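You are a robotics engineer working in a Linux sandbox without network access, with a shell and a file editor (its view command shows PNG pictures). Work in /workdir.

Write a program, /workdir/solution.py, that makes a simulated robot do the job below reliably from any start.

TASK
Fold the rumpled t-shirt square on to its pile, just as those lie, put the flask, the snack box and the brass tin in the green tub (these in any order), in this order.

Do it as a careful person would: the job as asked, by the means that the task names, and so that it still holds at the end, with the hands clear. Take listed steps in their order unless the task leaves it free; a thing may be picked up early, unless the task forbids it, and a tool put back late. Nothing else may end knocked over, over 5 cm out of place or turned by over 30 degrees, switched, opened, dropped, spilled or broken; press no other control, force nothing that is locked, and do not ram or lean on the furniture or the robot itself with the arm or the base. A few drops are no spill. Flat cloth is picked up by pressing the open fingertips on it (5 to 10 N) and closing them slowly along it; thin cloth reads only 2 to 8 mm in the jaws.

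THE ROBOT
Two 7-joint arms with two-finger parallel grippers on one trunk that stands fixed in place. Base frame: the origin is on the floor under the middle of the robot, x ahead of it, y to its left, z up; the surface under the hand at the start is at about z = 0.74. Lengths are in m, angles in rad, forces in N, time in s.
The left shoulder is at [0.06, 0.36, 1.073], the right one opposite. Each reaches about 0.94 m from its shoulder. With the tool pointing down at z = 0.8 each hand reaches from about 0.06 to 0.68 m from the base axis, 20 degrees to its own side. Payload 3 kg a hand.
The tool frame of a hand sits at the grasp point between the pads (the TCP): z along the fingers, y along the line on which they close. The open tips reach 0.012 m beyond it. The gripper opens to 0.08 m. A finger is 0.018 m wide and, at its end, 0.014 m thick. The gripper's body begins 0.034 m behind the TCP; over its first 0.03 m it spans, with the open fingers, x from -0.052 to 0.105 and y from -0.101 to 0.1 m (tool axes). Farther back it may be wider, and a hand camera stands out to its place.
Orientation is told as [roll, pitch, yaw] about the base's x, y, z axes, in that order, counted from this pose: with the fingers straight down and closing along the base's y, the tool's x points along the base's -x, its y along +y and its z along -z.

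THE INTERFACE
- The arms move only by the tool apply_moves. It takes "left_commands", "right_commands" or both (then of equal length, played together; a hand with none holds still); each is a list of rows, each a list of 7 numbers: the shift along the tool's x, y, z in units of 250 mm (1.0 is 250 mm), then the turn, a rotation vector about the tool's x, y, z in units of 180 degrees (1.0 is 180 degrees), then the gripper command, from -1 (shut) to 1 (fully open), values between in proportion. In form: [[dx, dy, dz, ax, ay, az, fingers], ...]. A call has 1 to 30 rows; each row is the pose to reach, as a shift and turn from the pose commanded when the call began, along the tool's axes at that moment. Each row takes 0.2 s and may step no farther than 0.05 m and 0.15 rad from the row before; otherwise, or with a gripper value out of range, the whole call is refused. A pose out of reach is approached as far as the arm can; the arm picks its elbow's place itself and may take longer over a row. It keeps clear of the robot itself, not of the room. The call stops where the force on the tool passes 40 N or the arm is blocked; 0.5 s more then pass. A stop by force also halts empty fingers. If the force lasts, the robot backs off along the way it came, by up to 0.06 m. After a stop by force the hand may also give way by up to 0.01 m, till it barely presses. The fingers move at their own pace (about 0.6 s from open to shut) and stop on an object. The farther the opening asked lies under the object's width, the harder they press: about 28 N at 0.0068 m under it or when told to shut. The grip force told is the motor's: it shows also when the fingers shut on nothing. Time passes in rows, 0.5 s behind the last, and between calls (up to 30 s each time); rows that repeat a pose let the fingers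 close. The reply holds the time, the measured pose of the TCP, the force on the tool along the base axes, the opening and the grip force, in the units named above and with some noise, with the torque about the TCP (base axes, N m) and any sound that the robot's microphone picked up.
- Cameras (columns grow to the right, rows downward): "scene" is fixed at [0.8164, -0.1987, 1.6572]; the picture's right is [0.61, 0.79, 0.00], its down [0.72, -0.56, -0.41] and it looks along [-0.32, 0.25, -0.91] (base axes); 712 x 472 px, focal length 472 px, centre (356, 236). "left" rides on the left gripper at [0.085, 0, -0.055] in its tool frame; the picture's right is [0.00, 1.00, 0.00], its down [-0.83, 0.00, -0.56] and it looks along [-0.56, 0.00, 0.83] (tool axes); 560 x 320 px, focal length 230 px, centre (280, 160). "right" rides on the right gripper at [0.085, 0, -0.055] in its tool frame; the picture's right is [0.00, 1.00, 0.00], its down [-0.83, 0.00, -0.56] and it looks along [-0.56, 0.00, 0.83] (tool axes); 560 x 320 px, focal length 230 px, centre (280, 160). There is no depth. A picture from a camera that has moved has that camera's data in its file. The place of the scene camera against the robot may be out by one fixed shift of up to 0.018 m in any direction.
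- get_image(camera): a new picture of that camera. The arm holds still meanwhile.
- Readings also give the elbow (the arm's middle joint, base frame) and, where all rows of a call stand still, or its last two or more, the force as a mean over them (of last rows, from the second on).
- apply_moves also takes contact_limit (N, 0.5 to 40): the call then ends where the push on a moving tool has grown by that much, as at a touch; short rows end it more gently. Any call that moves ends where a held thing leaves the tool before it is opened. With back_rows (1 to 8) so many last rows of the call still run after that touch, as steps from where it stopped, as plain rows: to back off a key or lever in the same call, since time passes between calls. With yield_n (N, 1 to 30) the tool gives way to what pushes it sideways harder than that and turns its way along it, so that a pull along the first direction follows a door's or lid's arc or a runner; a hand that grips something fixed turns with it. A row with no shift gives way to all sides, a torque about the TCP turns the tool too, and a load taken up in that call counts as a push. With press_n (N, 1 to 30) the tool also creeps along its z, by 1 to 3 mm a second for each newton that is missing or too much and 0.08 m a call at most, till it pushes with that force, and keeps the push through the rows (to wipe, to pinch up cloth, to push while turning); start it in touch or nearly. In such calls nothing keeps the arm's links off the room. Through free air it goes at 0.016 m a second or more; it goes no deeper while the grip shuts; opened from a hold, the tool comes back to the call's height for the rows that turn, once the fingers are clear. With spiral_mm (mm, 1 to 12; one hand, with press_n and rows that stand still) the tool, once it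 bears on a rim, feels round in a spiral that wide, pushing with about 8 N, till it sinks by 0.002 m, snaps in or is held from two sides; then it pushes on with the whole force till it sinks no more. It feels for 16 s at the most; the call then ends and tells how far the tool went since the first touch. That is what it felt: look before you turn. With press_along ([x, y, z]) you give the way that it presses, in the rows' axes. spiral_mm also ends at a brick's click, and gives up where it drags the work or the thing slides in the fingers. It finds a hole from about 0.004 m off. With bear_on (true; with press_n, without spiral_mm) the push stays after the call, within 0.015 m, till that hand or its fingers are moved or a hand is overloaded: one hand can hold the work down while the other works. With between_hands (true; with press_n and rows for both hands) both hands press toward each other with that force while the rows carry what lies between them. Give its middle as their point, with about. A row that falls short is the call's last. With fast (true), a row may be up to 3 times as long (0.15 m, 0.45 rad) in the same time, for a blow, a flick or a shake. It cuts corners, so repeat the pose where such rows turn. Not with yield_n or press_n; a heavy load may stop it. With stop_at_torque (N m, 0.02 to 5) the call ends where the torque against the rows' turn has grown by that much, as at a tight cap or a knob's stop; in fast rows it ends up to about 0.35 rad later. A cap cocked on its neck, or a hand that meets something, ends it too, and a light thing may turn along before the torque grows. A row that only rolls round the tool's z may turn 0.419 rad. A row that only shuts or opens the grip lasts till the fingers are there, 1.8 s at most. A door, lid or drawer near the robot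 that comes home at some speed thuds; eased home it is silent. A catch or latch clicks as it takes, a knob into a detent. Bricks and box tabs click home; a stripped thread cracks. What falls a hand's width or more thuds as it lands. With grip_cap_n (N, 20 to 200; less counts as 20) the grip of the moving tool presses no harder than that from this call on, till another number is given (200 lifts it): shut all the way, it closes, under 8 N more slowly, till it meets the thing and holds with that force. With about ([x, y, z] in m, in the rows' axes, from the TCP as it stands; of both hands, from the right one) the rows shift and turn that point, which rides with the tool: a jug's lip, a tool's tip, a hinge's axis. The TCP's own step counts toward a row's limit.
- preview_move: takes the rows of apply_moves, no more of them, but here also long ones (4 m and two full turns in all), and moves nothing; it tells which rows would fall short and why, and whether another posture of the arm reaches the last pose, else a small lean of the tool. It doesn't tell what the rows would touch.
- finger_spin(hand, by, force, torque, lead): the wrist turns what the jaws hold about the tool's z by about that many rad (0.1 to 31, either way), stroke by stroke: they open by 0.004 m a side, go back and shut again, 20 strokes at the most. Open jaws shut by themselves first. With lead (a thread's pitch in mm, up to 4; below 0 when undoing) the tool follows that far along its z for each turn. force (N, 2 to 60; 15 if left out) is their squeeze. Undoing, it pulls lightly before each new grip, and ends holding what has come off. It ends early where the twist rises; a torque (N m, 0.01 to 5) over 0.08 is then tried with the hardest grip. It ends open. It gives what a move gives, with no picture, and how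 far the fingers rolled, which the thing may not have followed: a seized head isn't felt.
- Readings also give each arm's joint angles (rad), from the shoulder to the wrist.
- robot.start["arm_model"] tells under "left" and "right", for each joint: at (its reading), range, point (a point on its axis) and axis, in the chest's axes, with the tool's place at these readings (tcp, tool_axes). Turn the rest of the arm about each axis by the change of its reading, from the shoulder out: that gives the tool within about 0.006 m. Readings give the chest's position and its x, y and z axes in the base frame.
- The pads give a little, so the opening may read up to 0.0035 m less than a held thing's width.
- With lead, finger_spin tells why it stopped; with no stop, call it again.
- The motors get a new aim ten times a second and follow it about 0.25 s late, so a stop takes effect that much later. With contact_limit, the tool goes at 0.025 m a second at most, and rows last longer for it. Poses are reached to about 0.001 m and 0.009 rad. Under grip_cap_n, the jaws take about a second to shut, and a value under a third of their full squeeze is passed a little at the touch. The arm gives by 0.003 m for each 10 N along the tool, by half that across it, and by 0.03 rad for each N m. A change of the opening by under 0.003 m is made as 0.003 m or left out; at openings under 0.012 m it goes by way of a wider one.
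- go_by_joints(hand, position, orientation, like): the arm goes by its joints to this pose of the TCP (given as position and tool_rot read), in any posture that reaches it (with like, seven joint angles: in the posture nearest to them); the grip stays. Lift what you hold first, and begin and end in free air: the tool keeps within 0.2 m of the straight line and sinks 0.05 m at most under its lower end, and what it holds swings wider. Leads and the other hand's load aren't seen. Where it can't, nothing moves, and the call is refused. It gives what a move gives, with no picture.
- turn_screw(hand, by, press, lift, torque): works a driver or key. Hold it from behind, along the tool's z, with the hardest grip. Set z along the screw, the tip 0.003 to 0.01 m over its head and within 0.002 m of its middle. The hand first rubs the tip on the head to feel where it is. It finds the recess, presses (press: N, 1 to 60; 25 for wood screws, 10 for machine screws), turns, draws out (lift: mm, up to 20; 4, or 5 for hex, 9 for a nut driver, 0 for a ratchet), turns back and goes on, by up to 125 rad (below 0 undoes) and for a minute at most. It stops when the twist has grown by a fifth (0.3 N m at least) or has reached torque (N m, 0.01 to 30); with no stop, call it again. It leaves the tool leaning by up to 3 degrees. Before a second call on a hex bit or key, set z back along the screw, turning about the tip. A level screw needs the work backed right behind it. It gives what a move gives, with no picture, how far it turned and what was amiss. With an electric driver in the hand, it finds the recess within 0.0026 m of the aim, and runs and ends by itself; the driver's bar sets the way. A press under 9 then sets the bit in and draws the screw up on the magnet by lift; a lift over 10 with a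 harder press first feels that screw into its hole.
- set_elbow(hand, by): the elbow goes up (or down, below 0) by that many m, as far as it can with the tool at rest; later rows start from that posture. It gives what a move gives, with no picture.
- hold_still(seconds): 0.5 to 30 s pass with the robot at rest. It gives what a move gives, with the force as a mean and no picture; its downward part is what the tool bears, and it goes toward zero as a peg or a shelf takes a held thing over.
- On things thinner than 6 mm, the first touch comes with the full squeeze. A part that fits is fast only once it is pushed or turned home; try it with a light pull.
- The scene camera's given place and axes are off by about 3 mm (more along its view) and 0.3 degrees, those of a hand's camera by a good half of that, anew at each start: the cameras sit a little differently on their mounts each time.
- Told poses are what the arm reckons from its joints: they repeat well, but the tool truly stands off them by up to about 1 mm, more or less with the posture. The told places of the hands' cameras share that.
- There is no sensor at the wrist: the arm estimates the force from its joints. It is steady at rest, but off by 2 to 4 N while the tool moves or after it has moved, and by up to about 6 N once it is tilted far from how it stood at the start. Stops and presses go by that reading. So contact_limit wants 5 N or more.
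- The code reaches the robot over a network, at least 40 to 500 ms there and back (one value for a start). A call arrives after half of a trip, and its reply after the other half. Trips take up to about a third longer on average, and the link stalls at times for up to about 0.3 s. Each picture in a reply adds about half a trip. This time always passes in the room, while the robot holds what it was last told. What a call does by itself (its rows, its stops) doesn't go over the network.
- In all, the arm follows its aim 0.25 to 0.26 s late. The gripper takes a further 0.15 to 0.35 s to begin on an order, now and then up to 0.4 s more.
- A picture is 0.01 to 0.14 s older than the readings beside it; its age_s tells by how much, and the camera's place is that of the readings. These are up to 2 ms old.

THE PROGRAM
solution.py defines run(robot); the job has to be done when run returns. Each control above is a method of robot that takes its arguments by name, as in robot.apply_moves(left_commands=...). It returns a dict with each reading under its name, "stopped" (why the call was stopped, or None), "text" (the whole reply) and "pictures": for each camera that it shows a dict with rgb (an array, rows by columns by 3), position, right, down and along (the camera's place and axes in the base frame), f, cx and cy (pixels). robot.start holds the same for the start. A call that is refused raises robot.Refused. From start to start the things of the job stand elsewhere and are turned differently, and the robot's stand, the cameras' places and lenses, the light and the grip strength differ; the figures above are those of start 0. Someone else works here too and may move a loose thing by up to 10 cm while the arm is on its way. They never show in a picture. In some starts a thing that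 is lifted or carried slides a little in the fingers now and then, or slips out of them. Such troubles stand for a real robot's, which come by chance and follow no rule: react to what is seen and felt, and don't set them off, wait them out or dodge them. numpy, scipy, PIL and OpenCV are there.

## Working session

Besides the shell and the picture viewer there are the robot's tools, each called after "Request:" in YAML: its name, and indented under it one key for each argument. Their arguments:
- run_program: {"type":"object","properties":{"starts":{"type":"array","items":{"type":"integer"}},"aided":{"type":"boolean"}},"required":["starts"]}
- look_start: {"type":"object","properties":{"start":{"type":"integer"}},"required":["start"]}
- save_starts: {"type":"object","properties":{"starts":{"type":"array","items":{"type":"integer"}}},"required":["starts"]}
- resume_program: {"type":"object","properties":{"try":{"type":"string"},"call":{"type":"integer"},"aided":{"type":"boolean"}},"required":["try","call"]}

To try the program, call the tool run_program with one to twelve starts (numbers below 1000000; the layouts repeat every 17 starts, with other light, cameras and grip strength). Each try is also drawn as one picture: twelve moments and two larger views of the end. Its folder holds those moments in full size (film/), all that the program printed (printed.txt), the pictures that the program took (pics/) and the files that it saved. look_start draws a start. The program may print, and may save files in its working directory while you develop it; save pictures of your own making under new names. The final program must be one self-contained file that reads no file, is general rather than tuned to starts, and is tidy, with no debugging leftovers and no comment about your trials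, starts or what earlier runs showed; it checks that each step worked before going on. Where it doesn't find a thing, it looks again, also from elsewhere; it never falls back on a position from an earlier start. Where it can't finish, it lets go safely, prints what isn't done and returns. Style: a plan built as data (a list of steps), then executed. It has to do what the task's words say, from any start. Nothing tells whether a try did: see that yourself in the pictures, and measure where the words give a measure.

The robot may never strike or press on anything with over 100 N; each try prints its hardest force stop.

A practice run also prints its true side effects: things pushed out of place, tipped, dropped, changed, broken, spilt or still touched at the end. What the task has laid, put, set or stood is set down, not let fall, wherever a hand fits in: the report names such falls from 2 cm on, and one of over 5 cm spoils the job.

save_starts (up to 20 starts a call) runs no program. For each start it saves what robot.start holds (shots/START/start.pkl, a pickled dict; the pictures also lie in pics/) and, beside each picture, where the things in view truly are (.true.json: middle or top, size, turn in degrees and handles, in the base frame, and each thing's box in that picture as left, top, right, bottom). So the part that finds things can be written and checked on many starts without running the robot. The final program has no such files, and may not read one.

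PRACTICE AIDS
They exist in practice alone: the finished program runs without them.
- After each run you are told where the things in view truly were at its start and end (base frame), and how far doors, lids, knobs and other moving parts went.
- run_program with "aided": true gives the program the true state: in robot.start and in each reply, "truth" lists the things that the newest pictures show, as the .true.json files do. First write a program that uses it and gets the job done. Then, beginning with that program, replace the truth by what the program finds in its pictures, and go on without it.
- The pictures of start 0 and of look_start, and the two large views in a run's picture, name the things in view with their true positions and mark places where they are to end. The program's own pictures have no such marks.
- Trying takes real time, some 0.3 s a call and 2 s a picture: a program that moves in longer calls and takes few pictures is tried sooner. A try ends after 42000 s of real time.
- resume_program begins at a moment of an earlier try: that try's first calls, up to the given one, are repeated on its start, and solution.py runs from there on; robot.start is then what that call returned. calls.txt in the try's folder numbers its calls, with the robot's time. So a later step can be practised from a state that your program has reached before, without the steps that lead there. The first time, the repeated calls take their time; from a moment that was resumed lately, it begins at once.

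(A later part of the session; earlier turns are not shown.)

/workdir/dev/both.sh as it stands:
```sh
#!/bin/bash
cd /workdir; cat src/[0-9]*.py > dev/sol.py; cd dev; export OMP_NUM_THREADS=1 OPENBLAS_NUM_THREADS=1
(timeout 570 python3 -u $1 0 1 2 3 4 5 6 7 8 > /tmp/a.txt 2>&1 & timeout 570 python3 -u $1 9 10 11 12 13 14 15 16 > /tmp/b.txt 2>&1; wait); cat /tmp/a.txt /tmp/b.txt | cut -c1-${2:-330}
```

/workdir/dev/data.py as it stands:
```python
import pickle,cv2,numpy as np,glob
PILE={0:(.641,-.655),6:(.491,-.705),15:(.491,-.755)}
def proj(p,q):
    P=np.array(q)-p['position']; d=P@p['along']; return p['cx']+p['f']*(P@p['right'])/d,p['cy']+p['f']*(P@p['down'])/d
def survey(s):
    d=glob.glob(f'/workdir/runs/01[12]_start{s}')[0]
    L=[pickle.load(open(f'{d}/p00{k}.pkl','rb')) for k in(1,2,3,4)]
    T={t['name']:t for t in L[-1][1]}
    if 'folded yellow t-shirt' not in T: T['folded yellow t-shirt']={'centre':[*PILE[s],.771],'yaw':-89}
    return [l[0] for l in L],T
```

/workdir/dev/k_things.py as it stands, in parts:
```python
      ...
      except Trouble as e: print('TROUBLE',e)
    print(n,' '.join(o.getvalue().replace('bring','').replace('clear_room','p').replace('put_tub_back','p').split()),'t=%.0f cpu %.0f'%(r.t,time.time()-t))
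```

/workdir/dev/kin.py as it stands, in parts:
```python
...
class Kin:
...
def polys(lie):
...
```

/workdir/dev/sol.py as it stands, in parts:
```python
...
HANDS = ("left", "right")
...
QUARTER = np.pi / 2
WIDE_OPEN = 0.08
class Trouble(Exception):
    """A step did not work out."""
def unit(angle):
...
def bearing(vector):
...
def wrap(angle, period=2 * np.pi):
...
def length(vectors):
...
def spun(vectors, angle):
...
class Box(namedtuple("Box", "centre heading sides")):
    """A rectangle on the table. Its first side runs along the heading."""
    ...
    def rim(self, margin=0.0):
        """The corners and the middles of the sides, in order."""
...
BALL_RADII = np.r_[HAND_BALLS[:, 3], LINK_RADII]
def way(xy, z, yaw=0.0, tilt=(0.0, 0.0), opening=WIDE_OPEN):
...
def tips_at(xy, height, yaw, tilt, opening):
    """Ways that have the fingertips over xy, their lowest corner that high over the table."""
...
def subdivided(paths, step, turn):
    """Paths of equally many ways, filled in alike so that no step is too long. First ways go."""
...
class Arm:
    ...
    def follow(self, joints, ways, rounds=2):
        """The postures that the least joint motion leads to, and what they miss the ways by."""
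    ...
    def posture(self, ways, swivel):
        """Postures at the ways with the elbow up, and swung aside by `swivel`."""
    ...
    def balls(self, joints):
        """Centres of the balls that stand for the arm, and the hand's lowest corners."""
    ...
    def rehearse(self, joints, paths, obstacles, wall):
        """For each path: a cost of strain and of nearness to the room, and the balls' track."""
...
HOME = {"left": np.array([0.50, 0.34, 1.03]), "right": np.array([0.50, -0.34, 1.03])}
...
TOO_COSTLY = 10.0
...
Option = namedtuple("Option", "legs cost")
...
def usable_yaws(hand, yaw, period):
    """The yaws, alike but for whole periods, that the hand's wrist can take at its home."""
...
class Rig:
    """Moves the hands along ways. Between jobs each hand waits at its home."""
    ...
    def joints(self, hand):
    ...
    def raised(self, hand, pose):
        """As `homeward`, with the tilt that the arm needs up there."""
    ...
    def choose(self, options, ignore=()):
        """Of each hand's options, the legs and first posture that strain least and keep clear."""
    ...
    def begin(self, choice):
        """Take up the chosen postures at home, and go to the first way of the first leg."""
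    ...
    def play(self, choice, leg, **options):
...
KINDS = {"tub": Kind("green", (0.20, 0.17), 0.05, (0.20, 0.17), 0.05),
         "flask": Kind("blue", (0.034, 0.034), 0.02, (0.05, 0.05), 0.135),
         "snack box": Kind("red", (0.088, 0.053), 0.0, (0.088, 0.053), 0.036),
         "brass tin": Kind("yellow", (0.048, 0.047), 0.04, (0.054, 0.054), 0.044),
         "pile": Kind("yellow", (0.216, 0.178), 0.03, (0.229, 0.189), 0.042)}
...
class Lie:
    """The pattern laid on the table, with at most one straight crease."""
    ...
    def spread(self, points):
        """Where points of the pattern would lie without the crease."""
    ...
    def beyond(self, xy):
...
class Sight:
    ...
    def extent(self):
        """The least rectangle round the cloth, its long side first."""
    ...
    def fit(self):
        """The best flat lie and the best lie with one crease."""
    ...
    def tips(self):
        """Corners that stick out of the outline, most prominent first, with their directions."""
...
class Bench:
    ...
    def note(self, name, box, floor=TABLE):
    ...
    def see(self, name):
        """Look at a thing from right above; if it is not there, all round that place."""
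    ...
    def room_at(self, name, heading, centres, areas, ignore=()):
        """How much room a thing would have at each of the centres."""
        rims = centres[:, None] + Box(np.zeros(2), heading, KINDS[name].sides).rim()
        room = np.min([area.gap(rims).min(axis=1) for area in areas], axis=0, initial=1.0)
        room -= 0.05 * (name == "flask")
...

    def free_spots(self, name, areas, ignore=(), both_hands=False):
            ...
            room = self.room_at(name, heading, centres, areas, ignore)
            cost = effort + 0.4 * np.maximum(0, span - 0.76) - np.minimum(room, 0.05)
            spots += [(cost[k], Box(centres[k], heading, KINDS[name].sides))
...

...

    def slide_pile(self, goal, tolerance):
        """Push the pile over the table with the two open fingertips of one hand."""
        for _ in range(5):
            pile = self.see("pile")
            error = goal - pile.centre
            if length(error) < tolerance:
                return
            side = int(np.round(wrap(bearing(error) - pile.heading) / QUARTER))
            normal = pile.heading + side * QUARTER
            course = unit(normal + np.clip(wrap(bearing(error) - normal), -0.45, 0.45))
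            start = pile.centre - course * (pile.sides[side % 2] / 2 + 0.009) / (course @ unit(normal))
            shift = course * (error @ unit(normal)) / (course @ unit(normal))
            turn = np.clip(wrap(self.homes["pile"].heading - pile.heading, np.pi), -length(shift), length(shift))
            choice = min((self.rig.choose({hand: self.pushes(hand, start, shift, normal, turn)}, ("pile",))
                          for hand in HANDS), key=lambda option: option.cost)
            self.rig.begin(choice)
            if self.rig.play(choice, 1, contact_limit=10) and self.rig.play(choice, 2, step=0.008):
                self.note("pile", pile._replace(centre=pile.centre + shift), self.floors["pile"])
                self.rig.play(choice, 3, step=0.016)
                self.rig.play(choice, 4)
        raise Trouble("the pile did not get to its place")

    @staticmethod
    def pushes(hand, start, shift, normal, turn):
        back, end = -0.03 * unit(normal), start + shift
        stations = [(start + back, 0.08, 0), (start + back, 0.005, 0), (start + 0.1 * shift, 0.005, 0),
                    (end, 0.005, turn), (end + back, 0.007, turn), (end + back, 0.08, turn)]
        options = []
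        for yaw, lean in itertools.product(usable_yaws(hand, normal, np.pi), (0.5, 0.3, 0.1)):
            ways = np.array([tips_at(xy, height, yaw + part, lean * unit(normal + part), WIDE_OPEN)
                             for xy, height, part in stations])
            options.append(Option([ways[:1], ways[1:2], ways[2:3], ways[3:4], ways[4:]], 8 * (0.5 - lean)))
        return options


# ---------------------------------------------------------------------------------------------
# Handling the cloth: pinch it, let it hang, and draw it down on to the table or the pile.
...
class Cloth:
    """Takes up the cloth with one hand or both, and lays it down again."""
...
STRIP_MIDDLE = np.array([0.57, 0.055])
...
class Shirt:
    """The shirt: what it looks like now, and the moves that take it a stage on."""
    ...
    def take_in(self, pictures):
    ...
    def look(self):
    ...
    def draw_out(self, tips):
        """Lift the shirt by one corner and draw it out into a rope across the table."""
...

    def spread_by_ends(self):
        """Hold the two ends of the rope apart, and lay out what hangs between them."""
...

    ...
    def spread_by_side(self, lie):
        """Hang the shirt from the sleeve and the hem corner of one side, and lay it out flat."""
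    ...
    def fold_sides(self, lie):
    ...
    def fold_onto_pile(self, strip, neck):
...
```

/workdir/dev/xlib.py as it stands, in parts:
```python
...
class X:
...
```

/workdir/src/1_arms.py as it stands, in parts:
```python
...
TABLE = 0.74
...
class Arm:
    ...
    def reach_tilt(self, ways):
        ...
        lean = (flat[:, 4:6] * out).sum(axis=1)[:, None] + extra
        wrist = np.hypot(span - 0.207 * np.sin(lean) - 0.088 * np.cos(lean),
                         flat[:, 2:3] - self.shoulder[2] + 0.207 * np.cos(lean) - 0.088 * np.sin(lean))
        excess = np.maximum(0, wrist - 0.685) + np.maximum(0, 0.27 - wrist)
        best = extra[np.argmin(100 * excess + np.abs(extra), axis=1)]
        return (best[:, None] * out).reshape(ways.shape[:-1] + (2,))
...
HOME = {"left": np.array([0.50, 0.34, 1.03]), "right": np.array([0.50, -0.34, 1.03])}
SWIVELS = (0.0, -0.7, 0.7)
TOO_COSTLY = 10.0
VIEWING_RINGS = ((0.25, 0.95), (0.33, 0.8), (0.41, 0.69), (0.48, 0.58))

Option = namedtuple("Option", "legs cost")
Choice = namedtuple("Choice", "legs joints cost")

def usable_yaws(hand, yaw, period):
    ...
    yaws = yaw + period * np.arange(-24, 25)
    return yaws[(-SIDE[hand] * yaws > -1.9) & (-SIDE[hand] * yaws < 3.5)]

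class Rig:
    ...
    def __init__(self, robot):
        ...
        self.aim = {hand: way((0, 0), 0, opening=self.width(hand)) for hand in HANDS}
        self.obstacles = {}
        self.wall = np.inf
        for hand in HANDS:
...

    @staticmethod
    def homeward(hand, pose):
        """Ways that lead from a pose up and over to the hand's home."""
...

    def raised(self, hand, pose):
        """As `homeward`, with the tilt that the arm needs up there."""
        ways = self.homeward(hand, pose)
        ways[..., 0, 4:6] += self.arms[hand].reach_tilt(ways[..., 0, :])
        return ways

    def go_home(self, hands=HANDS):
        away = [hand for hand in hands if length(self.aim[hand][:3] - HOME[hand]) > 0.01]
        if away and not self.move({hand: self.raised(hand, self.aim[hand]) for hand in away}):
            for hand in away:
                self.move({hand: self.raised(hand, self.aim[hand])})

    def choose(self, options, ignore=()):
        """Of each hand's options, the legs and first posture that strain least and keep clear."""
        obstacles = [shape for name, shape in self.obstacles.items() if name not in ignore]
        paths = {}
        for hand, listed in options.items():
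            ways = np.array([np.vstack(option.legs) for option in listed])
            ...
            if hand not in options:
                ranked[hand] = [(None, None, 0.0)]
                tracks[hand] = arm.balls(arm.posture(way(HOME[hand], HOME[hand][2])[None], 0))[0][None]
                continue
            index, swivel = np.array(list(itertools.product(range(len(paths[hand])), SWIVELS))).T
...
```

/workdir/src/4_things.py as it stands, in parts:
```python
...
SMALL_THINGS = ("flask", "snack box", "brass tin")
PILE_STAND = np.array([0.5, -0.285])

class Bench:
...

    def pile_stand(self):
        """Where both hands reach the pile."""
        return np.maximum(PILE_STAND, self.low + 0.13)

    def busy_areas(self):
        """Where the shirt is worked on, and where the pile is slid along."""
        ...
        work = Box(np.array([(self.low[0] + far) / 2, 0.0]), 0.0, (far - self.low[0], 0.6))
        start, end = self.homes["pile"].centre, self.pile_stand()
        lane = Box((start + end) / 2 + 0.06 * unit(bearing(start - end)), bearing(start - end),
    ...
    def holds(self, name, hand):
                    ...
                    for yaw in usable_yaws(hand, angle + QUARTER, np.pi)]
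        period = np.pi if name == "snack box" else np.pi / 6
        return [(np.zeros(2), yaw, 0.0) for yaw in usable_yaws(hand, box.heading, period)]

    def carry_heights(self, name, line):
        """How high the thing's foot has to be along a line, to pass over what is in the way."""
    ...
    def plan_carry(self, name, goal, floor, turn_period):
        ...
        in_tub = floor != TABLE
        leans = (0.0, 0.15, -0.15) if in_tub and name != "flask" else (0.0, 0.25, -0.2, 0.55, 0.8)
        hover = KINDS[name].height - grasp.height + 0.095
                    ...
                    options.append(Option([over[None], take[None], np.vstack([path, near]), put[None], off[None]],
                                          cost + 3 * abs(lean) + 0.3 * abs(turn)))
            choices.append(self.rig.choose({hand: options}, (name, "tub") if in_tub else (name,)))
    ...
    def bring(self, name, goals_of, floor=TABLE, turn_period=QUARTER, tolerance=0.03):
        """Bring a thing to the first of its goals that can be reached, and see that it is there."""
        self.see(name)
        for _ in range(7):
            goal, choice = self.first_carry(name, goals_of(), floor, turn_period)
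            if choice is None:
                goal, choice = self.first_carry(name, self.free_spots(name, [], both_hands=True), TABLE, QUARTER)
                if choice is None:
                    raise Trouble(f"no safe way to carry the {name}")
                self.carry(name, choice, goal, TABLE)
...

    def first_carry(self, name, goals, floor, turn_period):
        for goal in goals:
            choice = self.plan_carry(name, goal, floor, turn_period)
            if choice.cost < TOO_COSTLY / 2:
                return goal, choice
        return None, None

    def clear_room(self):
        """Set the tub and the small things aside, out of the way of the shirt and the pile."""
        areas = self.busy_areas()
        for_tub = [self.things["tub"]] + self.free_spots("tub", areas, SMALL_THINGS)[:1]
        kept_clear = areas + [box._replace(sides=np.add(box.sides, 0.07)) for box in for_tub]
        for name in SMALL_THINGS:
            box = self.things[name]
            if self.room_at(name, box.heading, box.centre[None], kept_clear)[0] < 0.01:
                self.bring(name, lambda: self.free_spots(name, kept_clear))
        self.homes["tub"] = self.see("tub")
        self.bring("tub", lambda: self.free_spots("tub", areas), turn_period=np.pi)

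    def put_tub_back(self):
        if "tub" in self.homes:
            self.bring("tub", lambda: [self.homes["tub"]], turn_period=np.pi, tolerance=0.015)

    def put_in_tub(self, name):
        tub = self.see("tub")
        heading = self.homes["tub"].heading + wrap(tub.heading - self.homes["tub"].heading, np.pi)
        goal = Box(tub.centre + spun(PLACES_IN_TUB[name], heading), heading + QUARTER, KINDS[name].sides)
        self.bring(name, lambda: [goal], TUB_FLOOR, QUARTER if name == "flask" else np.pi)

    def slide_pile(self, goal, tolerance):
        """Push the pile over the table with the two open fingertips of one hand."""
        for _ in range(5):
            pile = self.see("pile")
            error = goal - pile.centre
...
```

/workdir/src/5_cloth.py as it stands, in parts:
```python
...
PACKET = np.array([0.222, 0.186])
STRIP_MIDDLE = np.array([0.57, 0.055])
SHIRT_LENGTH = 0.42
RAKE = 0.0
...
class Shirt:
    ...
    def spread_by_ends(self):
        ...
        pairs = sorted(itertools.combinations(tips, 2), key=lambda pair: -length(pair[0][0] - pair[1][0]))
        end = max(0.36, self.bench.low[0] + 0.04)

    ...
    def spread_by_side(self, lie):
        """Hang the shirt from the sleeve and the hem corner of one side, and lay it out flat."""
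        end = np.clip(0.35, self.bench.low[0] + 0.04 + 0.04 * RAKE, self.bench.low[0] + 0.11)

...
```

```bash
cd /workdir && python3 - <<'E'
p='src/4_things.py'; s=open(p).read()
s=s.replace("0.4 * np.maximum(0, span - 0.76)","0.9 * np.maximum(0, span - 0.76)")
s=s.replace('''        rims = centres[:, None] + Box(np.zeros(2), heading, KINDS[name].sides).rim()
''','''        rim = Box(np.zeros(2), heading, KINDS[name].sides).rim()
        rims = centres[:, None] + np.vstack([rim, rim / 2, [0, 0]])
''')
i=s.index("    def slide_pile")
s=s[:i]+'''    def slide_pile(self, goal, tolerance):
        """Push the pile over the table with the two open fingertips of one hand."""
        for _ in range(6):
            pile = self.see("pile")
            if length(goal - pile.centre) < tolerance:
                return
            shift, choice = self.plan_push(pile, goal, 0.45, 1.0)
            if choice.cost > TOO_COSTLY / 2:
                shift, choice = self.plan_push(pile, goal, 0.0, 0.1)
            self.rig.begin(choice)
            if self.rig.play(choice, 1, contact_limit=10) and self.rig.play(choice, 2, step=0.007):
                self.note("pile", pile._replace(centre=pile.centre + shift), self.floors["pile"])
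                self.rig.play(choice, 3, step=0.016)
                self.rig.play(choice, 4)
        raise Trouble("the pile did not get to its place")

    def plan_push(self, pile, goal, slant, stroke):
        """A push on the side of the pile that faces away from the goal, and the shift it makes."""
        error = goal - pile.centre
        side = int(np.round(wrap(bearing(error) - pile.heading) / QUARTER))
        normal = pile.heading + side * QUARTER
        course = spun([1, np.tan(np.clip(wrap(bearing(error) - normal), -slant, slant))], normal)
        start = pile.centre - course * (pile.sides[side % 2] / 2 + 0.006)
        shift, back = course * min(stroke, error @ unit(normal)), -0.025 * unit(normal)
        turn = np.clip(wrap(self.homes["pile"].heading - pile.heading, np.pi), -length(shift), length(shift))
        xy = np.array([start + back, start + back, start + 0.1 * shift, start + shift] + [start + shift + back] * 2)
        heights, turns = np.array([0.08, 0.005, 0.005, 0.005, 0.007, 0.08]), np.repeat([0, turn], 3)
        choices = []
        for hand in HANDS:
            options = []
            for yaw, lean in itertools.product(usable_yaws(hand, normal, np.pi), (0.5, 0.3, 0.15, 0.02)):
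                ways = tips_at(xy, heights, yaw + turns, lean * unit(normal + turns).T, WIDE_OPEN)
                options.append(Option([ways[:1], ways[1:2], ways[2:3], ways[3:4], ways[4:]], 6 * (0.5 - lean)))
            choices.append(self.rig.choose({hand: options}, ("pile",)))
        return shift, min(choices, key=lambda choice: choice.cost)
'''
open(p,'w').write(s)
E
cat src/[0-9]*.py > dev/sol.py; python3 /tmp/dbg.py 0 4 15 | cut -c1-900
```

```text
0 0.8 {'r': [0.54, 0.17, 0.85, 1.31, 0.05, 0.19]} 0.0 {'r': [0.51, 0.03, 0.77, 1.68, 0.0, -0.0]} 0.0 {'l': [0.66, 0.2, 0.77, 1.12, -0.0, -0.0]} 0.1 {'r': [0.61, -0.03, 0.77, 1.92, 0.0, -0.0]} PARKED {'tub': [0.88, -0.44], 'ask': [0.51, -0.94], 'box': [0.51, -0.77], 'tin': [0.66, 0.33]} <module> 4.9 {'r': [0.72, -0.78, 0.76, 1.59, -0.0, 0.02]} <module> 0.0 {'r': [0.55, -0.15, 0.76, 1.59, 0.01, -0.5]} 0.1 {'r': [0.8, -0.45, 0.77, 1.57, -0.0, -0.0]} 0.4 {'r': [0.51, -0.77, 0.77, 1.68, 0.0, -0.0]} 1.8 {'l': [0.66, 0.34, 0.77, 0.45, 0.13, 0.07]} 0.0 {'r': [0.51, -0.94, 0.85, -1.31, -0.0, 0.0]} t=399 cpu 10
4 plan brass tin [0.9 0.08] [ 0.77 -0.32] 180.1 plan brass tin [0.9 0.08] [ 0.6 -0.79] 180.1 plan brass tin [0.9 0.08] [0.51 0.04] 20.8 plan brass tin [0.9 0.08] [0.51 0.17] 20.8 plan brass tin [0.9 0.08] [0.51 0.11] 20.7 plan brass tin [0.9 0.08] [ 0.51 -0.02] 20.7 plan brass tin [0.9 0.08] [0.56 0.22] 20.8 plan brass tin [0.9 0.08] [0.57 0.04] 20.8 plan brass tin [0.9 0.08] [ 0.51 -0.08] 20.7 plan brass tin [0.9 0.08] [0.65 0.01] 21.0 TROUBLE no safe way to carry the brass tin t=112 cpu 20
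15 plan snack box [ 0.32 -0.22] [ 0.31 -0.83] 8.5 2.4 {'r': [0.32, -0.22, 0.77, 1.69, 0.1, -0.79]} 0.8 {'r': [0.76, 0.02, 0.77, 0.26, 0.19, 0.05]} 0.4 {'r': [0.61, -0.07, 0.77, 0.4, -0.0, -0.0]} PARKED {'tub': [0.84, -0.43], 'ask': [0.76, -0.68], 'box': [0.67, -0.56], 'tin': [0.31, -1.04]} <module> 0.0 {'r': [0.49, -0.89, 0.76, -1.55, -0.01, 0.5]} <module> 0.0 {'r': [0.5, -0.15, 0.76, 1.59, 0.01, -0.5]} 0.4 {'r': [0.75, -0.43, 0.77, 1.57, -0.0, -0.0]} 0.1 {'r': [0.67, -0.56, 0.77, -1.45, -0.0, 0.0]} 0.8 {'r': [0.31, -1.04, 0.77, -1.31, -0.04, 0.14]} 0.0 {'r': [0.76, -0.68, 0.85, 2.03, 0.0, -0.0]} t=431 cpu 10
```

```bash
cd /workdir && cat > /tmp/d2.py <<'E'
import sys; sys.path.insert(0,'/workdir/dev')
from kin import *
r=Kin(4); rig=Rig(r); arm=rig.arms['left']; print(arm.low.round(2),arm.high.round(2))
for lean in(.55,.7,.85,1.0,-.35,-.5):
  out=[]
  for yaw in ([-3.5,-3.3,-3.1,-2.9,-2.7,2.2,2.5,2.8] if lean>0 else [-.6,-.3,0]):
    best=None
    for sw in(0,-.7,.7):
        w=way((.896,.083),.77,yaw,-lean*unit(yaw))[None]; q=arm.posture(w,sw); q,m=arm.follow(q,w,8)
        c=arm.rehearse(q,w[None],[],9)[0][0]
        if best is None or c<best[0]: best=(c,m[0],q[0],sw)
    out.append('%.1f:c%.0f m%.0f e%.2f j7 %.1f'%(yaw,best[0],best[1]*1000,best[2][3],best[2][6]))
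  print(lean,' | '.join(out))
E
python3 /tmp/d2.py
```

```text
[-2.86 -1.73 -2.86  0.1  -2.86 -0.58 -3.65] [2.86 1.73 2.86 3.04 2.86 3.12 2.08]
0.55 -3.5:c10 m0 e0.54 j7 -3.2 | -3.3:c12 m1 e0.49 j7 -3.0 | -3.1:c17 m13 e0.16 j7 -2.6 | -2.9:c32 m13 e0.59 j7 -2.4 | -2.7:c50 m22 e0.60 j7 -2.1 | 2.2:c117 m46 e0.49 j7 2.1 | 2.5:c281 m135 e0.43 j7 2.1 | 2.8:c505 m244 e0.47 j7 2.1
0.7 -3.5:c3 m0 e0.80 j7 -3.2 | -3.3:c3 m0 e0.79 j7 -2.8 | -3.1:c5 m0 e0.72 j7 -2.4 | -2.9:c12 m1 e0.49 j7 -2.2 | -2.7:c35 m14 e0.58 j7 -2.0 | 2.2:c46 m23 e0.27 j7 2.1 | 2.5:c95 m42 e0.64 j7 2.1 | 2.8:c358 m170 e0.68 j7 2.1
0.85 -3.5:c2 m0 e0.84 j7 -3.2 | -3.3:c2 m0 e0.84 j7 -2.7 | -3.1:c3 m0 e0.81 j7 -2.2 | -2.9:c6 m0 e0.70 j7 -1.9 | -2.7:c23 m6 e0.41 j7 -1.8 | 2.2:c8 m0 e0.61 j7 1.8 | 2.5:c8 m0 e0.71 j7 1.9 | 2.8:c239 m109 e0.68 j7 2.1
1.0 -3.5:c19 m0 e0.69 j7 -2.7 | -3.3:c11 m0 e0.73 j7 -2.0 | -3.1:c9 m0 e0.71 j7 -1.5 | -2.9:c10 m0 e0.68 j7 -1.5 | -2.7:c21 m2 e0.48 j7 -1.6 | 2.2:c11 m0 e0.68 j7 1.5 | 2.5:c9 m0 e0.77 j7 1.7 | 2.8:c117 m50 e0.54 j7 2.1
-0.35 -0.6:c66 m26 e0.33 j7 -0.4 | -0.3:c54 m22 e0.43 j7 0.1 | 0.0:c67 m27 e0.33 j7 0.4
-0.5 -0.6:c21 m7 e0.38 j7 -0.4 | -0.3:c19 m5 e0.38 j7 0.0 | 0.0:c28 m7 e0.49 j7 0.5
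```

```bash
cd /workdir && python3 - <<'E'
p='src/4_things.py'; s=open(p).read()
i=s.index("    def first_carry"); j=s.index("    def put_tub_back")
s=s[:i]+'''    def first_carry(self, name, goals, floor, turn_period):
        """The first goal that a carry reaches with ease; else the one that it reaches best."""
        best = (None, Choice({}, {}, np.inf))
        for goal in goals:
            choice = self.plan_carry(name, goal, floor, turn_period)
            if choice.cost < best[1].cost:
                best = (goal, choice)
            if choice.cost < TOO_COSTLY / 2:
                break
        return best

    def clear_room(self):
        """Set the tub and the small things aside, out of the way of the shirt and the pile."""
        areas = self.busy_areas()
        for_tub = [self.things["tub"]] + self.free_spots("tub", areas, SMALL_THINGS)[:1]
        kept_clear = areas + [box._replace(sides=np.add(box.sides, 0.07)) for box in for_tub]
        waiting = [name for name in SMALL_THINGS if self.room_at(
            name, self.things[name].heading, self.things[name].centre[None], kept_clear)[0] < 0.01] + ["tub"]
        for name in waiting * 2:
            if name not in waiting:
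                continue
            try:
                if name == "tub":
                    self.bring(name, lambda: self.free_spots("tub", areas), turn_period=np.pi)
                else:
                    self.bring(name, lambda: self.free_spots(name, kept_clear))
                waiting.remove(name)
            except Trouble as trouble:
                print(trouble)
        if waiting:
            raise Trouble("still in the way: " + ", ".join(waiting))

'''+s[j:]
s=s.replace('''        self.see(name)
        for _ in range(7):
            goal, choice = self.first_carry(name, goals_of(), floor, turn_period)
            if choice is None:
                goal, choice = self.first_carry(name, self.free_spots(name, [], both_hands=True), TABLE, QUARTER)
                if choice is None:
''','''        self.homes.setdefault(name, self.see(name))
        for _ in range(7):
            goal, choice = self.first_carry(name, goals_of(), floor, turn_period)
            if choice.cost > TOO_COSTLY * 0.7:
                goal, choice = self.first_carry(name, self.free_spots(name, [], both_hands=True), TABLE, QUARTER)
                if choice.cost > TOO_COSTLY:
''')
s=s.replace("(0.0, 0.25, -0.2, 0.55, 0.8)","(0.0, 0.25, -0.2, 0.5, 0.75)").replace("cost + 3 * abs(lean) + 0.3 * abs(turn)","cost + 2.5 * abs(lean) + 0.3 * abs(turn)")
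s=s.replace('''        heading = self.homes["tub"].heading + wrap(tub.heading - self.homes["tub"].heading, np.pi)
''','''        first = self.homes.setdefault("tub", tub).heading
        heading = first + wrap(tub.heading - first, np.pi)
''')
open(p,'w').write(s)
p='src/1_arms.py'; s=open(p).read()
s=s.replace("(-SIDE[hand] * yaws < 3.5)","(-SIDE[hand] * yaws < 3.65)")
open(p,'w').write(s)
E
dev/both.sh k_things.py | sed 's/<module>/P/g; s/: //g; s/, /,/g; s/PARKED {[^}]*}/|/'
```

```text
0 0.7 0.0 0.0 0.1 | P 4.9 P 0.0 0.1 0.4 1.9 0.0 t=394 cpu 14
1 0.5 0.0 2.5 0.4 | P 1.2 P 0.0 0.4 0.0 2.7 1.8 t=373 cpu 13
2 0.0 4.0 3.9 0.1 | P 0.0 P 0.0 0.1 1.0 1.6 0.0 t=444 cpu 10
3 0.6 0.0 0.7 0.0 | P 0.0 P 0.0 0.0 0.1 0.9 0.6 t=369 cpu 11
4 0.0 0.0 no safe way to carry the brass tin 0.1 8.6 0.0 | P 1.2 P 0.0 0.1 6.4 0.4 0.0 t=435 cpu 54
5 0.6 0.0 0.0 1.8 | P 0.0 P 0.0 1.8 0.0 0.2 1.9 0.1 0.1 t=442 cpu 12
6 0.0 0.6 1.6 0.4 | P 0.0 P 0.0 0.4 0.3 0.6 0.0 t=441 cpu 13
7 0.0 1.9 0.5 0.1 | P 0.0 P 0.0 0.1 5.8 0.7 0.0 t=451 cpu 11
8 0.0 1.2 0.0 0.0 | P 0.0 P 0.0 0.0 1.2 0.8 0.0 t=386 cpu 10
9 0.0 1.7 0.0 0.5 | P 0.0 P 0.0 0.5 5.2 1.3 0.0 t=445 cpu 11
10 3.3 0.0 2.5 0.4 | P 0.0 P 0.0 0.4 0.3 0.7 0.0 t=445 cpu 12
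11 0.6 0.0 0.5 0.4 | P 1.2 P 0.0 0.4 0.1 0.6 0.0 t=442 cpu 11
12 1.6 0.0 1.2 0.4 | P 0.0 P 0.0 0.3 1.9 0.1 1.7 0.5 t=458 cpu 11
13 0.0 0.0 0.0 2.3 | P 0.0 P 0.0 1.9 0.3 1.5 0.0 0.0 t=406 cpu 17
14 0.0 0.0 0.0 0.6 | P 0.0 P 0.0 0.6 0.4 0.7 0.1 t=366 cpu 12
15 0.0 1.9 0.7 0.4 | P 0.0 P 0.0 0.4 0.1 1.5 0.0 t=426 cpu 13
16 0.0 0.0 0.6 0.1 | P 0.1 P 0.0 0.1 0.3 1.2 0.0 t=370 cpu 15
```

```bash
cd /workdir && sed -i 's/return \[(np.zeros(2), yaw, 0.0) for yaw in usable_yaws(hand, box.heading, period)\]/return [(np.zeros(2), yaw, 0.0) for yaw in usable_yaws(hand, box.heading * (name == "snack box") + 0.26 * (name != "snack box"), period)]/' src/4_things.py && python3 - <<'E'
p='/workdir/src/4_things.py'; s=open(p).read()
i=s.index('        period = np.pi if name == "snack box" else np.pi / 6'); j=s.index("    def carry_heights")
s=s[:i]+'''        yaws = usable_yaws(hand, box.heading, np.pi) if name == "snack box" else usable_yaws(hand, 0.0, 0.49)
        return [(np.zeros(2), yaw, 0.0) for yaw in yaws]

'''+s[j:]
open(p,'w').write(s)
E
cat > dev/k_cloth.py <<'E'
from kin import *
import kin,io,contextlib
def diag(end,y,kind):
    # crease from sleeve(+side) at left to other hem corner / other sleeve at right
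    a=np.array([.235,.095]); b=np.array([-.15,.40]) if kind==0 else a*[-1,1]
    for sgn in(1,-1):
        a2,b2=a*[sgn,1],b*[sgn,1]; h=QUARTER+wrap(QUARTER-bearing(a2-b2))
        l=Lie([0,0,h,0,9]); m=np.array([end,y])-l.spread((a2+b2)/2); l=Lie([*m,h,np.pi,m[0]-end])
        if kind==0 or l.beyond(l.spread([0,.4]))<0: return l
for n in map(int,sys.argv[1:]):
    r=Kin(n); t=time.time(); rig=Rig(r); bench=Bench(rig); sh=Shirt(rig,bench); o=io.StringIO()
    with contextlib.redirect_stdout(o):
      try:
        bench.survey(); sh.take_in(bench.overview); bench.clear_room(); o.truncate(0); o.seek(0); near=bench.low[0]; t0=r.t
        sh.look(); x=max(.52,near+.12); r.script=[[np.array([[x,.21],[x+.04,0],[x+.05,-.15],[x,-.22],[x-.05,-.15],[x-.04,0]])]]
        print(sh.draw_out(sh.sight.tips())); sh.look(); r.script=[polys(diag(max(.36,near+.04),-.06,0))]; print(sh.spread_by_ends())
        for kind in(0,1):
            r.cloth=polys(diag(max(.36,near+.04),-.06,kind)); sh.look(); f,c=sh.sight.fit(); print('%.2f'%c.match,sh.spread_by_side(c))
        r.cloth=polys(Lie([np.clip(.35,near+.04,near+.11)+.19,0,-QUARTER+.28,0,9])); sh.look(); f,c=sh.sight.fit(); print('%.2f'%f.match)
        r.script=[[Box(STRIP_MIDDLE,QUARTER,(.42,.186)).rim()]]; print(sh.fold_sides(f)); sh.look()
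        bench.slide_pile(bench.pile_stand(),.025); sh.look(); print(sh.fold_onto_pile(sh.sight.extent(),STRIP_MIDDLE+[0,.2]))
      except Trouble as e: print('TROUBLE',e)
    print(n,' '.join(o.getvalue().replace('spread_by_','').replace('fold_','').replace('True','').replace('<module>','P').split()),'t=%.0f cpu %.0f'%(r.t-t0,time.time()-t))
E
dev/both.sh k_cloth.py
```

```text
0 None None 0.99 None 0.99 None 0.99 sides 6.2 P 4.9 onto_pile 5.3 t=155 cpu 32
1 None None 0.99 None 1.00 None 0.99 None P 1.2 MISS right [ 0.695 -0.49 1.149] [0.011] TROUBLE the pile is not to be seen t=118 cpu 27
2 None None 0.99 None side 2.1 1.00 0.99 sides 3.6 P 0.0 None t=147 cpu 29
3 None None 0.99 None side 1.8 1.00 0.99 sides 3.7 P 0.0 None t=146 cpu 37
4 draw_out 7.8 ends 8.6 0.98 None 0.99 None 0.99 sides 6.2 P 1.2 onto_pile 6.0 t=227 cpu 52
5 None None 0.98 None side 1.8 1.00 0.99 sides 3.6 P 0.0 None t=140 cpu 32
6 None None 0.99 None side 1.8 0.99 0.99 sides 3.6 P 0.0 None t=144 cpu 27
7 None None 0.99 None 1.00 None 0.99 sides 3.7 P 0.0 None t=121 cpu 28
8 None None 0.99 None 1.00 None 0.99 sides 3.8 P 0.0 None t=119 cpu 29
9 None None 0.99 None side 2.2 1.00 0.99 sides 3.6 P 0.0 None t=144 cpu 30
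10 None None 0.99 None side 2.1 1.00 0.99 sides 3.6 P 0.0 None t=149 cpu 28
11 None None 0.99 None side 8.1 1.00 0.99 sides 3.5 P 1.2 None t=154 cpu 28
12 None None 0.99 None side 1.8 0.99 0.99 sides 3.6 P 0.0 None t=153 cpu 32
13 None None 0.99 None side 1.7 0.99 0.99 sides 3.7 P 0.0 None t=140 cpu 32
14 None None 1.00 None side 2.3 1.00 0.99 sides 3.7 P 0.0 None t=136 cpu 33
15 None None 0.99 None side 1.7 0.99 0.99 sides 3.6 P 0.0 None t=179 cpu 29
16 draw_out 9.7 ends 4.8 0.99 None side 7.0 0.99 0.99 sides 3.7 P 0.1 None t=203 cpu 23
```

```bash
cd /workdir && cat >> dev/kin.py <<'E'
def explain(rig,c):
    paths={}
    for h,l in c.legs.items():
        w=np.vstack(l); paths[h]=np.concatenate([rig.raised(h,w[0])[::-1],w,rig.raised(h,w[-1])])
    d=subdivided(paths,.06,.3); tr={}; print('  cost %.1f'%c.cost)
    for h in HANDS:
        arm=rig.arms[h]
        if h not in d: tr[h]=arm.balls(arm.posture(way(HOME[h],HOME[h][2])[None],0))[0]; continue
        q=c.joints[h][None]; rows=[]; T=[]
        for k,w in enumerate(d[h]):
            cost,t=arm.rehearse(q,w[None,None],list(rig.obstacles.values()),rig.wall); q0=q; q,m=arm.follow(q,w[None]); T.append(t[0,0]); rows.append((cost[0],k,w,q[0],m[0],np.abs(q-q0).max()))
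        tr[h]=np.array(T); c0,k,w,q,m,j=max(rows,key=lambda r:r[0]); mg=np.minimum(q-arm.low,arm.high-q)
        print('   ',h,'%.1f at %d/%d'%(c0,k,len(rows)),w[:6].round(2),'miss %.0f margin j%d %.2f elbow %.2f jump %.2f'%(m*1000,mg.argmin()+1,mg.min(),q[3],j),'pinch',c.legs[h][1][-1][:6].round(2))
    g=length(tr['left'][:,:,None]-tr['right'][:,None])-BALL_RADII-BALL_RADII[:,None]; print('    gap %.3f'%g.min(),np.unravel_index(g.argmin(),g.shape))
_pl=Cloth.plan
def pl(s,*a):
    c=_pl(s,*a)
    if VERB and c.cost>VERB: explain(s.rig,c)
    return c
Cloth.plan=pl
E
cd dev; sed -e 's/^for n in map/kin.VERB=3\nfor n in map/' -e "s/print(n,' '.join.*/print(o.getvalue())/" k_cloth.py > k_cloth_v.py; python3 k_cloth_v.py 5 | sed 's/np.int64//g; s/  */ /g' | grep -v "{" | awk '/cost/{n++} /None|True/{n=0} n<2' | cut -c1-200
```

```text
 cost 15.5
 left 0.0 at 0/52 [ 0.49 0.29 1.02 -1.24 0.01 -0.03] miss 0 margin j4 0.52 elbow 2.52 jump 0.08 pinch [ 0.37 -0.25 0.76 -1.24 0.1 -0.28]
 gap -0.018 ((26), (0), (15))
None
 cost 15.0
 left 2.8 at 41/54 [ 0.36 0.05 0.77 -0.4 0.4 0. ] miss 2 margin j6 0.37 elbow 2.57 jump 0.49 pinch [ 0.57 -0.19 0.76 -1.39 0.05 -0.3 ]
 right 3.4 at 10/54 [ 0.37 -0.26 0.88 -1.67 -0.03 0.52] miss 0 margin j4 0.15 elbow 2.89 jump 0.23 pinch [ 0.37 -0.26 0.76 -1.67 0.06 0.55]
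 gap 0.031 ((40), (0), (4))
None
 cost 15.0
 left 0.7 at 55/63 [ 0.32 0.15 0.89 -1.92 0.03 0.3 ] miss 0 margin j4 0.23 elbow 2.81 jump 0.16 pinch [ 0.37 -0.27 0.76 0.04 0.3 0.01]
 right 1.2 at 55/63 [ 0.3 -0.15 0.89 1.22 0.02 -0.33] miss 0 margin j4 0.22 elbow 2.82 jump 0.20 pinch [ 0.65 -0.17 0.76 3.18 -0.3 -0.01]
 gap 0.008 ((10), (10), (13))
0.98 None
1.00 True
0.99
 cost 18.6
 left 13.8 at 41/48 [ 0.45 0.24 0.85 -1.57 0.23 -0.1 ] miss 7 margin j4 0.18 elbow 2.86 jump 0.39 pinch [ 0.41 0.13 0.75 -1.29 0. -0. ]
 right 1.9 at 43/48 [ 0.45 -0.13 0.97 1.57 0.4 -0. ] miss 2 margin j4 0.30 elbow 2.74 jump 0.53 pinch [ 0.5 -0.22 0.76 1.85 0.15 -0.53]
 gap 0.131 ((3), (9), (10))
True
 cost 588.5
 left 0.0 at 0/56 [0.5 0.3 1.02 0. 0.04 0. ] miss 0 margin j4 0.52 elbow 2.52 jump 0.09 pinch [0.49 0.04 0.76 0. 0.3 0. ]
 right 585.4 at 43/56 [ 0.35 -0.37 0.9 1.55 1.58 0.27] miss 290 margin j4 0.00 elbow 3.04 jump 0.24 pinch [ 0.65 0.04 0.76 3.14 -0.3 0. ]
 gap 0.044 ((38), (9), (16))
None
```

```bash
cd /workdir && python3 - <<'E'
p='src/1_arms.py'; s=open(p).read()
s=s.replace('''        wrist = np.hypot(span - 0.207 * np.sin(lean) - 0.088 * np.cos(lean),
                         flat[:, 2:3] - self.shoulder[2] + 0.207 * np.cos(lean) - 0.088 * np.sin(lean))
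        excess = np.maximum(0, wrist - 0.685) + np.maximum(0, 0.27 - wrist)
''','''        ahead = span - 0.207 * np.sin(lean) - 0.088 * np.cos(lean)
        above = flat[:, 2:3] - self.shoulder[2] + 0.207 * np.cos(lean) - 0.088 * np.sin(lean)
        excess = np.maximum(0, np.hypot(ahead, above) - 0.685) + np.maximum(0, 0.27 - ahead)
''')
i=s.index("    @staticmethod\n    def homeward"); j=s.index("    def go_home")
s=s[:i]+'''    def raised(self, hand, pose):
        """Ways that lead from a pose up and over to the hand's home."""
        up, home = pose.copy(), pose.copy()
        out = pose[..., :2] - self.arms[hand].shoulder[:2]
        up[..., :2] += out * np.maximum(0, 0.38 / length(out) - 1)[..., None]
        up[..., 2] = np.maximum(pose[..., 2], HOME[hand][2] - 0.06)
        up[..., 4:6] += self.arms[hand].reach_tilt(up)
        home[..., :3], home[..., 4:6] = HOME[hand], 0
        return np.stack([up, home], axis=-2)

    def aside(self, hand):
        """The hand's way at its home, swung outward about the shoulder."""
        shoulder, swing = self.arms[hand].shoulder[:2], 0.75 * SIDE[hand]
        return way(shoulder + spun(HOME[hand][:2] - shoulder, swing), HOME[hand][2] + 0.05,
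                   self.aim[hand][3] + swing, opening=self.aim[hand][6])

'''+s[j:]
s=s.replace('''                ranked[hand] = [(None, None, 0.0)]
                tracks[hand] = arm.balls(arm.posture(way(HOME[hand], HOME[hand][2])[None], 0))[0][None]
''','''                ranked[hand] = [(None, False, 0.0), (None, True, 0.3)]
                waits = np.array([way(HOME[hand], HOME[hand][2]), self.aside(hand)])
                waits[:, 3] = [0, waits[1, 3] - self.aim[hand][3]]
                tracks[hand] = arm.balls(arm.posture(waits, 0))[0][:, None]
''')
open(p,'w').write(s)
E
sed -n '/def go_home/,/def take_posture/p' src/1_arms.py | head -5 >/dev/null
```

```text
(no output)
```

```bash
cd /workdir && python3 - <<'E'
p='src/1_arms.py'; s=open(p).read()
i=s.index("    def aside(self"); j=s.index("    def take_posture")
s=s[:i]+'''    def waiting(self, hand, swing=0.0):
        """The hand's way at its home, or swung outward from there about the shoulder."""
        shoulder, swing = self.arms[hand].shoulder[:2], swing * SIDE[hand]
        return way(shoulder + spun(HOME[hand][:2] - shoulder, swing), HOME[hand][2],
                   self.aim[hand][3] + swing - self.swung[hand] * SIDE[hand], opening=self.aim[hand][6])

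    def swing_out(self, hand, swing):
        if swing != self.swung[hand]:
            self.move({hand: [self.waiting(hand, part) for part in np.linspace(self.swung[hand], swing, 4)[1:]]})
            self.swung[hand] = swing

    def go_home(self):
        away = [hand for hand in HANDS
                if not self.swung[hand] and length(self.aim[hand][:3] - HOME[hand]) > 0.01]
        if away and not self.move({hand: self.raised(hand, self.aim[hand]) for hand in away}):
            for hand in away:
                self.move({hand: self.raised(hand, self.aim[hand])})

    def ranked(self, hand, options, ways, obstacles):
        """The hand's best options, each as cost, legs, first posture and the track of its balls."""
        arm = self.arms[hand]
        index, swivel = (grid.ravel() for grid in np.meshgrid(np.arange(len(options)), SWIVELS))
        joints = arm.posture(ways[index, 0], swivel)
        cost, track = arm.rehearse(joints, ways[index, 1:], obstacles, self.wall)
        cost += np.array([option.cost for option in options])[index] + 0.3 * np.abs(swivel)
        return [(cost[k], options[index[k]].legs, joints[k], track[k]) for k in np.argsort(cost)[:60]]

    def choose(self, options, ignore=()):
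        """Of each hand's options, the legs and first posture that strain least and keep clear."""
        obstacles = [shape for name, shape in self.obstacles.items() if name not in ignore]
        paths = {}
        for hand, listed in options.items():
            ways = np.array([np.vstack(option.legs) for option in listed])
            way_in = self.raised(hand, ways[:, 0])[:, [1, 1, 0]]
            paths[hand] = np.concatenate([way_in, ways, self.raised(hand, ways[:, -1])], axis=1)
        ranks = {hand: self.ranked(hand, options[hand], ways, obstacles)
                 for hand, ways in subdivided(paths, 0.06, 0.3).items()}
        for hand in set(HANDS) - set(options):
            arm = self.arms[hand]
            ranks[hand] = [(0.3 * abs(swing - self.swung[hand]), None, swing,
                            arm.balls(arm.posture(self.waiting(hand, swing)[None], 0))[0]) for swing in SWINGS]
        least, best = np.inf, None
        for left, right in itertools.product(ranks["left"], ranks["right"]):
            if left[0] + right[0] < least:
                gaps = length(left[3][:, :, None] - right[3][:, None]) - BALL_RADII - BALL_RADII[:, None]
                cost = left[0] + right[0] + max(0, 0.04 - gaps.min()) / 0.004
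                if cost < least:
                    least, best = cost, dict(zip(HANDS, (left, right)))
        return Choice({hand: best[hand][1] for hand in options}, {hand: best[hand][2] for hand in HANDS}, least)

    def begin(self, choice):
        """Take up the chosen postures at home, and go to the first way of the first leg."""
        if choice.cost > TOO_COSTLY:
            raise Trouble("no safe way for the arms")
        self.go_home()
        paths = {}
        for hand in HANDS:
            self.swing_out(hand, 0.0 if hand in choice.legs else choice.postures[hand])
        for hand, legs in choice.legs.items():
            up, home = self.raised(hand, legs[0][0])
            self.take_posture(hand, home, choice.postures[hand])
            paths[hand] = [up, legs[0][0]]
        if not self.move(paths):
            raise Trouble("an arm was stopped on its way")

'''+s[j:]
s=s.replace('Choice = namedtuple("Choice", "legs joints cost")','# postures: a working arm\'s joints at its home; for an idle arm, how far it is swung out\nChoice = namedtuple("Choice", "legs postures cost")')
s=s.replace("SWIVELS = (0.0, -0.7, 0.7)\n","SWIVELS = (0.0, -0.7, 0.7)\nSWINGS = (0.0, 0.75)\n")
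s=s.replace("        self.obstacles = {}\n","        self.swung = dict.fromkeys(HANDS, 0.0)\n        self.obstacles = {}\n")
open(p,'w').write(s)
p='src/4_things.py'; s=open(p).read()
s=s.replace("PILE_STAND = np.array([0.5, -0.285])","PILE_STAND = np.array([0.58, -0.285])")
s=s.replace('''    def pile_stand(self):
        """Where both hands reach the pile."""
        return np.maximum(PILE_STAND, self.low + 0.13)

''','').replace("self.pile_stand()","PILE_STAND")
open(p,'w').write(s)
p='src/5_cloth.py'; s=open(p).read()
s=s.replace("np.array([0.57, 0.055])","np.array([0.605, 0.055])").replace("end = max(0.36, self.bench.low[0] + 0.04)","end = max(0.4, self.bench.low[0] + 0.04)")
s=s.replace("end = np.clip(0.35, self.bench.low[0] + 0.04 + 0.04 * RAKE, self.bench.low[0] + 0.11)","end = max(0.38 + 0.045 * RAKE, self.bench.low[0] + 0.03 - 0.02 * RAKE)")
open(p,'w').write(s)
E
sed -i 's/bench.pile_stand()/PILE_STAND/' dev/k_*.py; sed -i "s/q=c.joints\[h\]/q=c.postures[h]/; s/arm.posture(way(HOME\[h\],HOME\[h\]\[2\])\[None\],0)/arm.posture(rig.waiting(h,c.postures[h])[None],0)/" dev/kin.py; dev/both.sh k_cloth.py
```

```text
0 draw_out 0.4 ends 3.1 0.99 None 0.99 None 0.99 sides 6.3 P 4.8 onto_pile 7.3 t=229 cpu 17
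1 draw_out 0.2 ends 3.0 0.99 None side 5.9 1.00 0.99 sides 2.4 P 0.0 onto_pile 6.7 t=260 cpu 19
2 draw_out 0.4 ends 3.0 0.99 None side 1.6 1.00 0.99 sides 2.2 P 0.2 onto_pile 6.9 t=264 cpu 19
3 draw_out 0.4 ends 2.9 0.99 None side 1.8 1.00 0.99 sides 2.5 P 0.2 onto_pile 6.7 t=269 cpu 17
4 draw_out 0.4 ends 3.1 0.99 None 0.99 None 0.99 sides 4.6 P 1.2 onto_pile 6.9 t=240 cpu 45
5 draw_out 0.1 ends 3.0 0.99 None side 1.6 1.00 0.99 sides 2.2 P 0.2 onto_pile 6.9 t=269 cpu 17
6 draw_out 2.8 ends 3.0 0.99 None side 1.6 0.99 0.99 sides 2.2 P 0.2 onto_pile 6.9 t=262 cpu 17
7 draw_out 1.3 ends 3.0 0.99 None side 1.6 1.00 0.99 sides 2.4 P 0.2 onto_pile 6.9 t=301 cpu 18
8 draw_out 0.6 ends 3.0 0.99 None side 1.6 1.00 0.99 sides 2.3 P 0.2 onto_pile 7.0 t=299 cpu 18
9 draw_out 0.9 ends 2.9 0.99 None side 1.6 1.00 0.99 sides 2.2 P 0.2 onto_pile 6.9 t=260 cpu 18
10 draw_out 0.4 ends 3.0 0.99 None side 1.6 1.00 0.99 sides 2.2 P 0.2 onto_pile 6.8 t=259 cpu 18
11 draw_out 0.4 ends 3.0 0.99 None side 1.7 0.99 0.99 sides 2.2 P 1.2 onto_pile 6.9 t=260 cpu 17
12 draw_out 1.3 ends 3.0 0.99 None side 1.6 0.99 0.99 sides 2.2 P 0.2 onto_pile 6.9 t=263 cpu 17
13 draw_out 0.4 ends 2.9 0.99 None side 1.7 1.00 0.99 sides 2.5 P 0.2 onto_pile 7.0 t=265 cpu 16
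14 draw_out 1.9 ends 2.9 0.99 None side 1.7 1.00 0.99 sides 2.5 P 0.2 onto_pile 6.7 t=267 cpu 18
15 draw_out 2.7 ends 3.0 0.99 None side 1.9 1.00 0.99 sides 2.2 P 0.2 onto_pile 6.8 t=264 cpu 18
16 draw_out 0.4 ends 3.0 0.99 None side 1.7 0.99 0.99 sides 2.5 P 0.0 onto_pile 7.0 t=258 cpu 17
```

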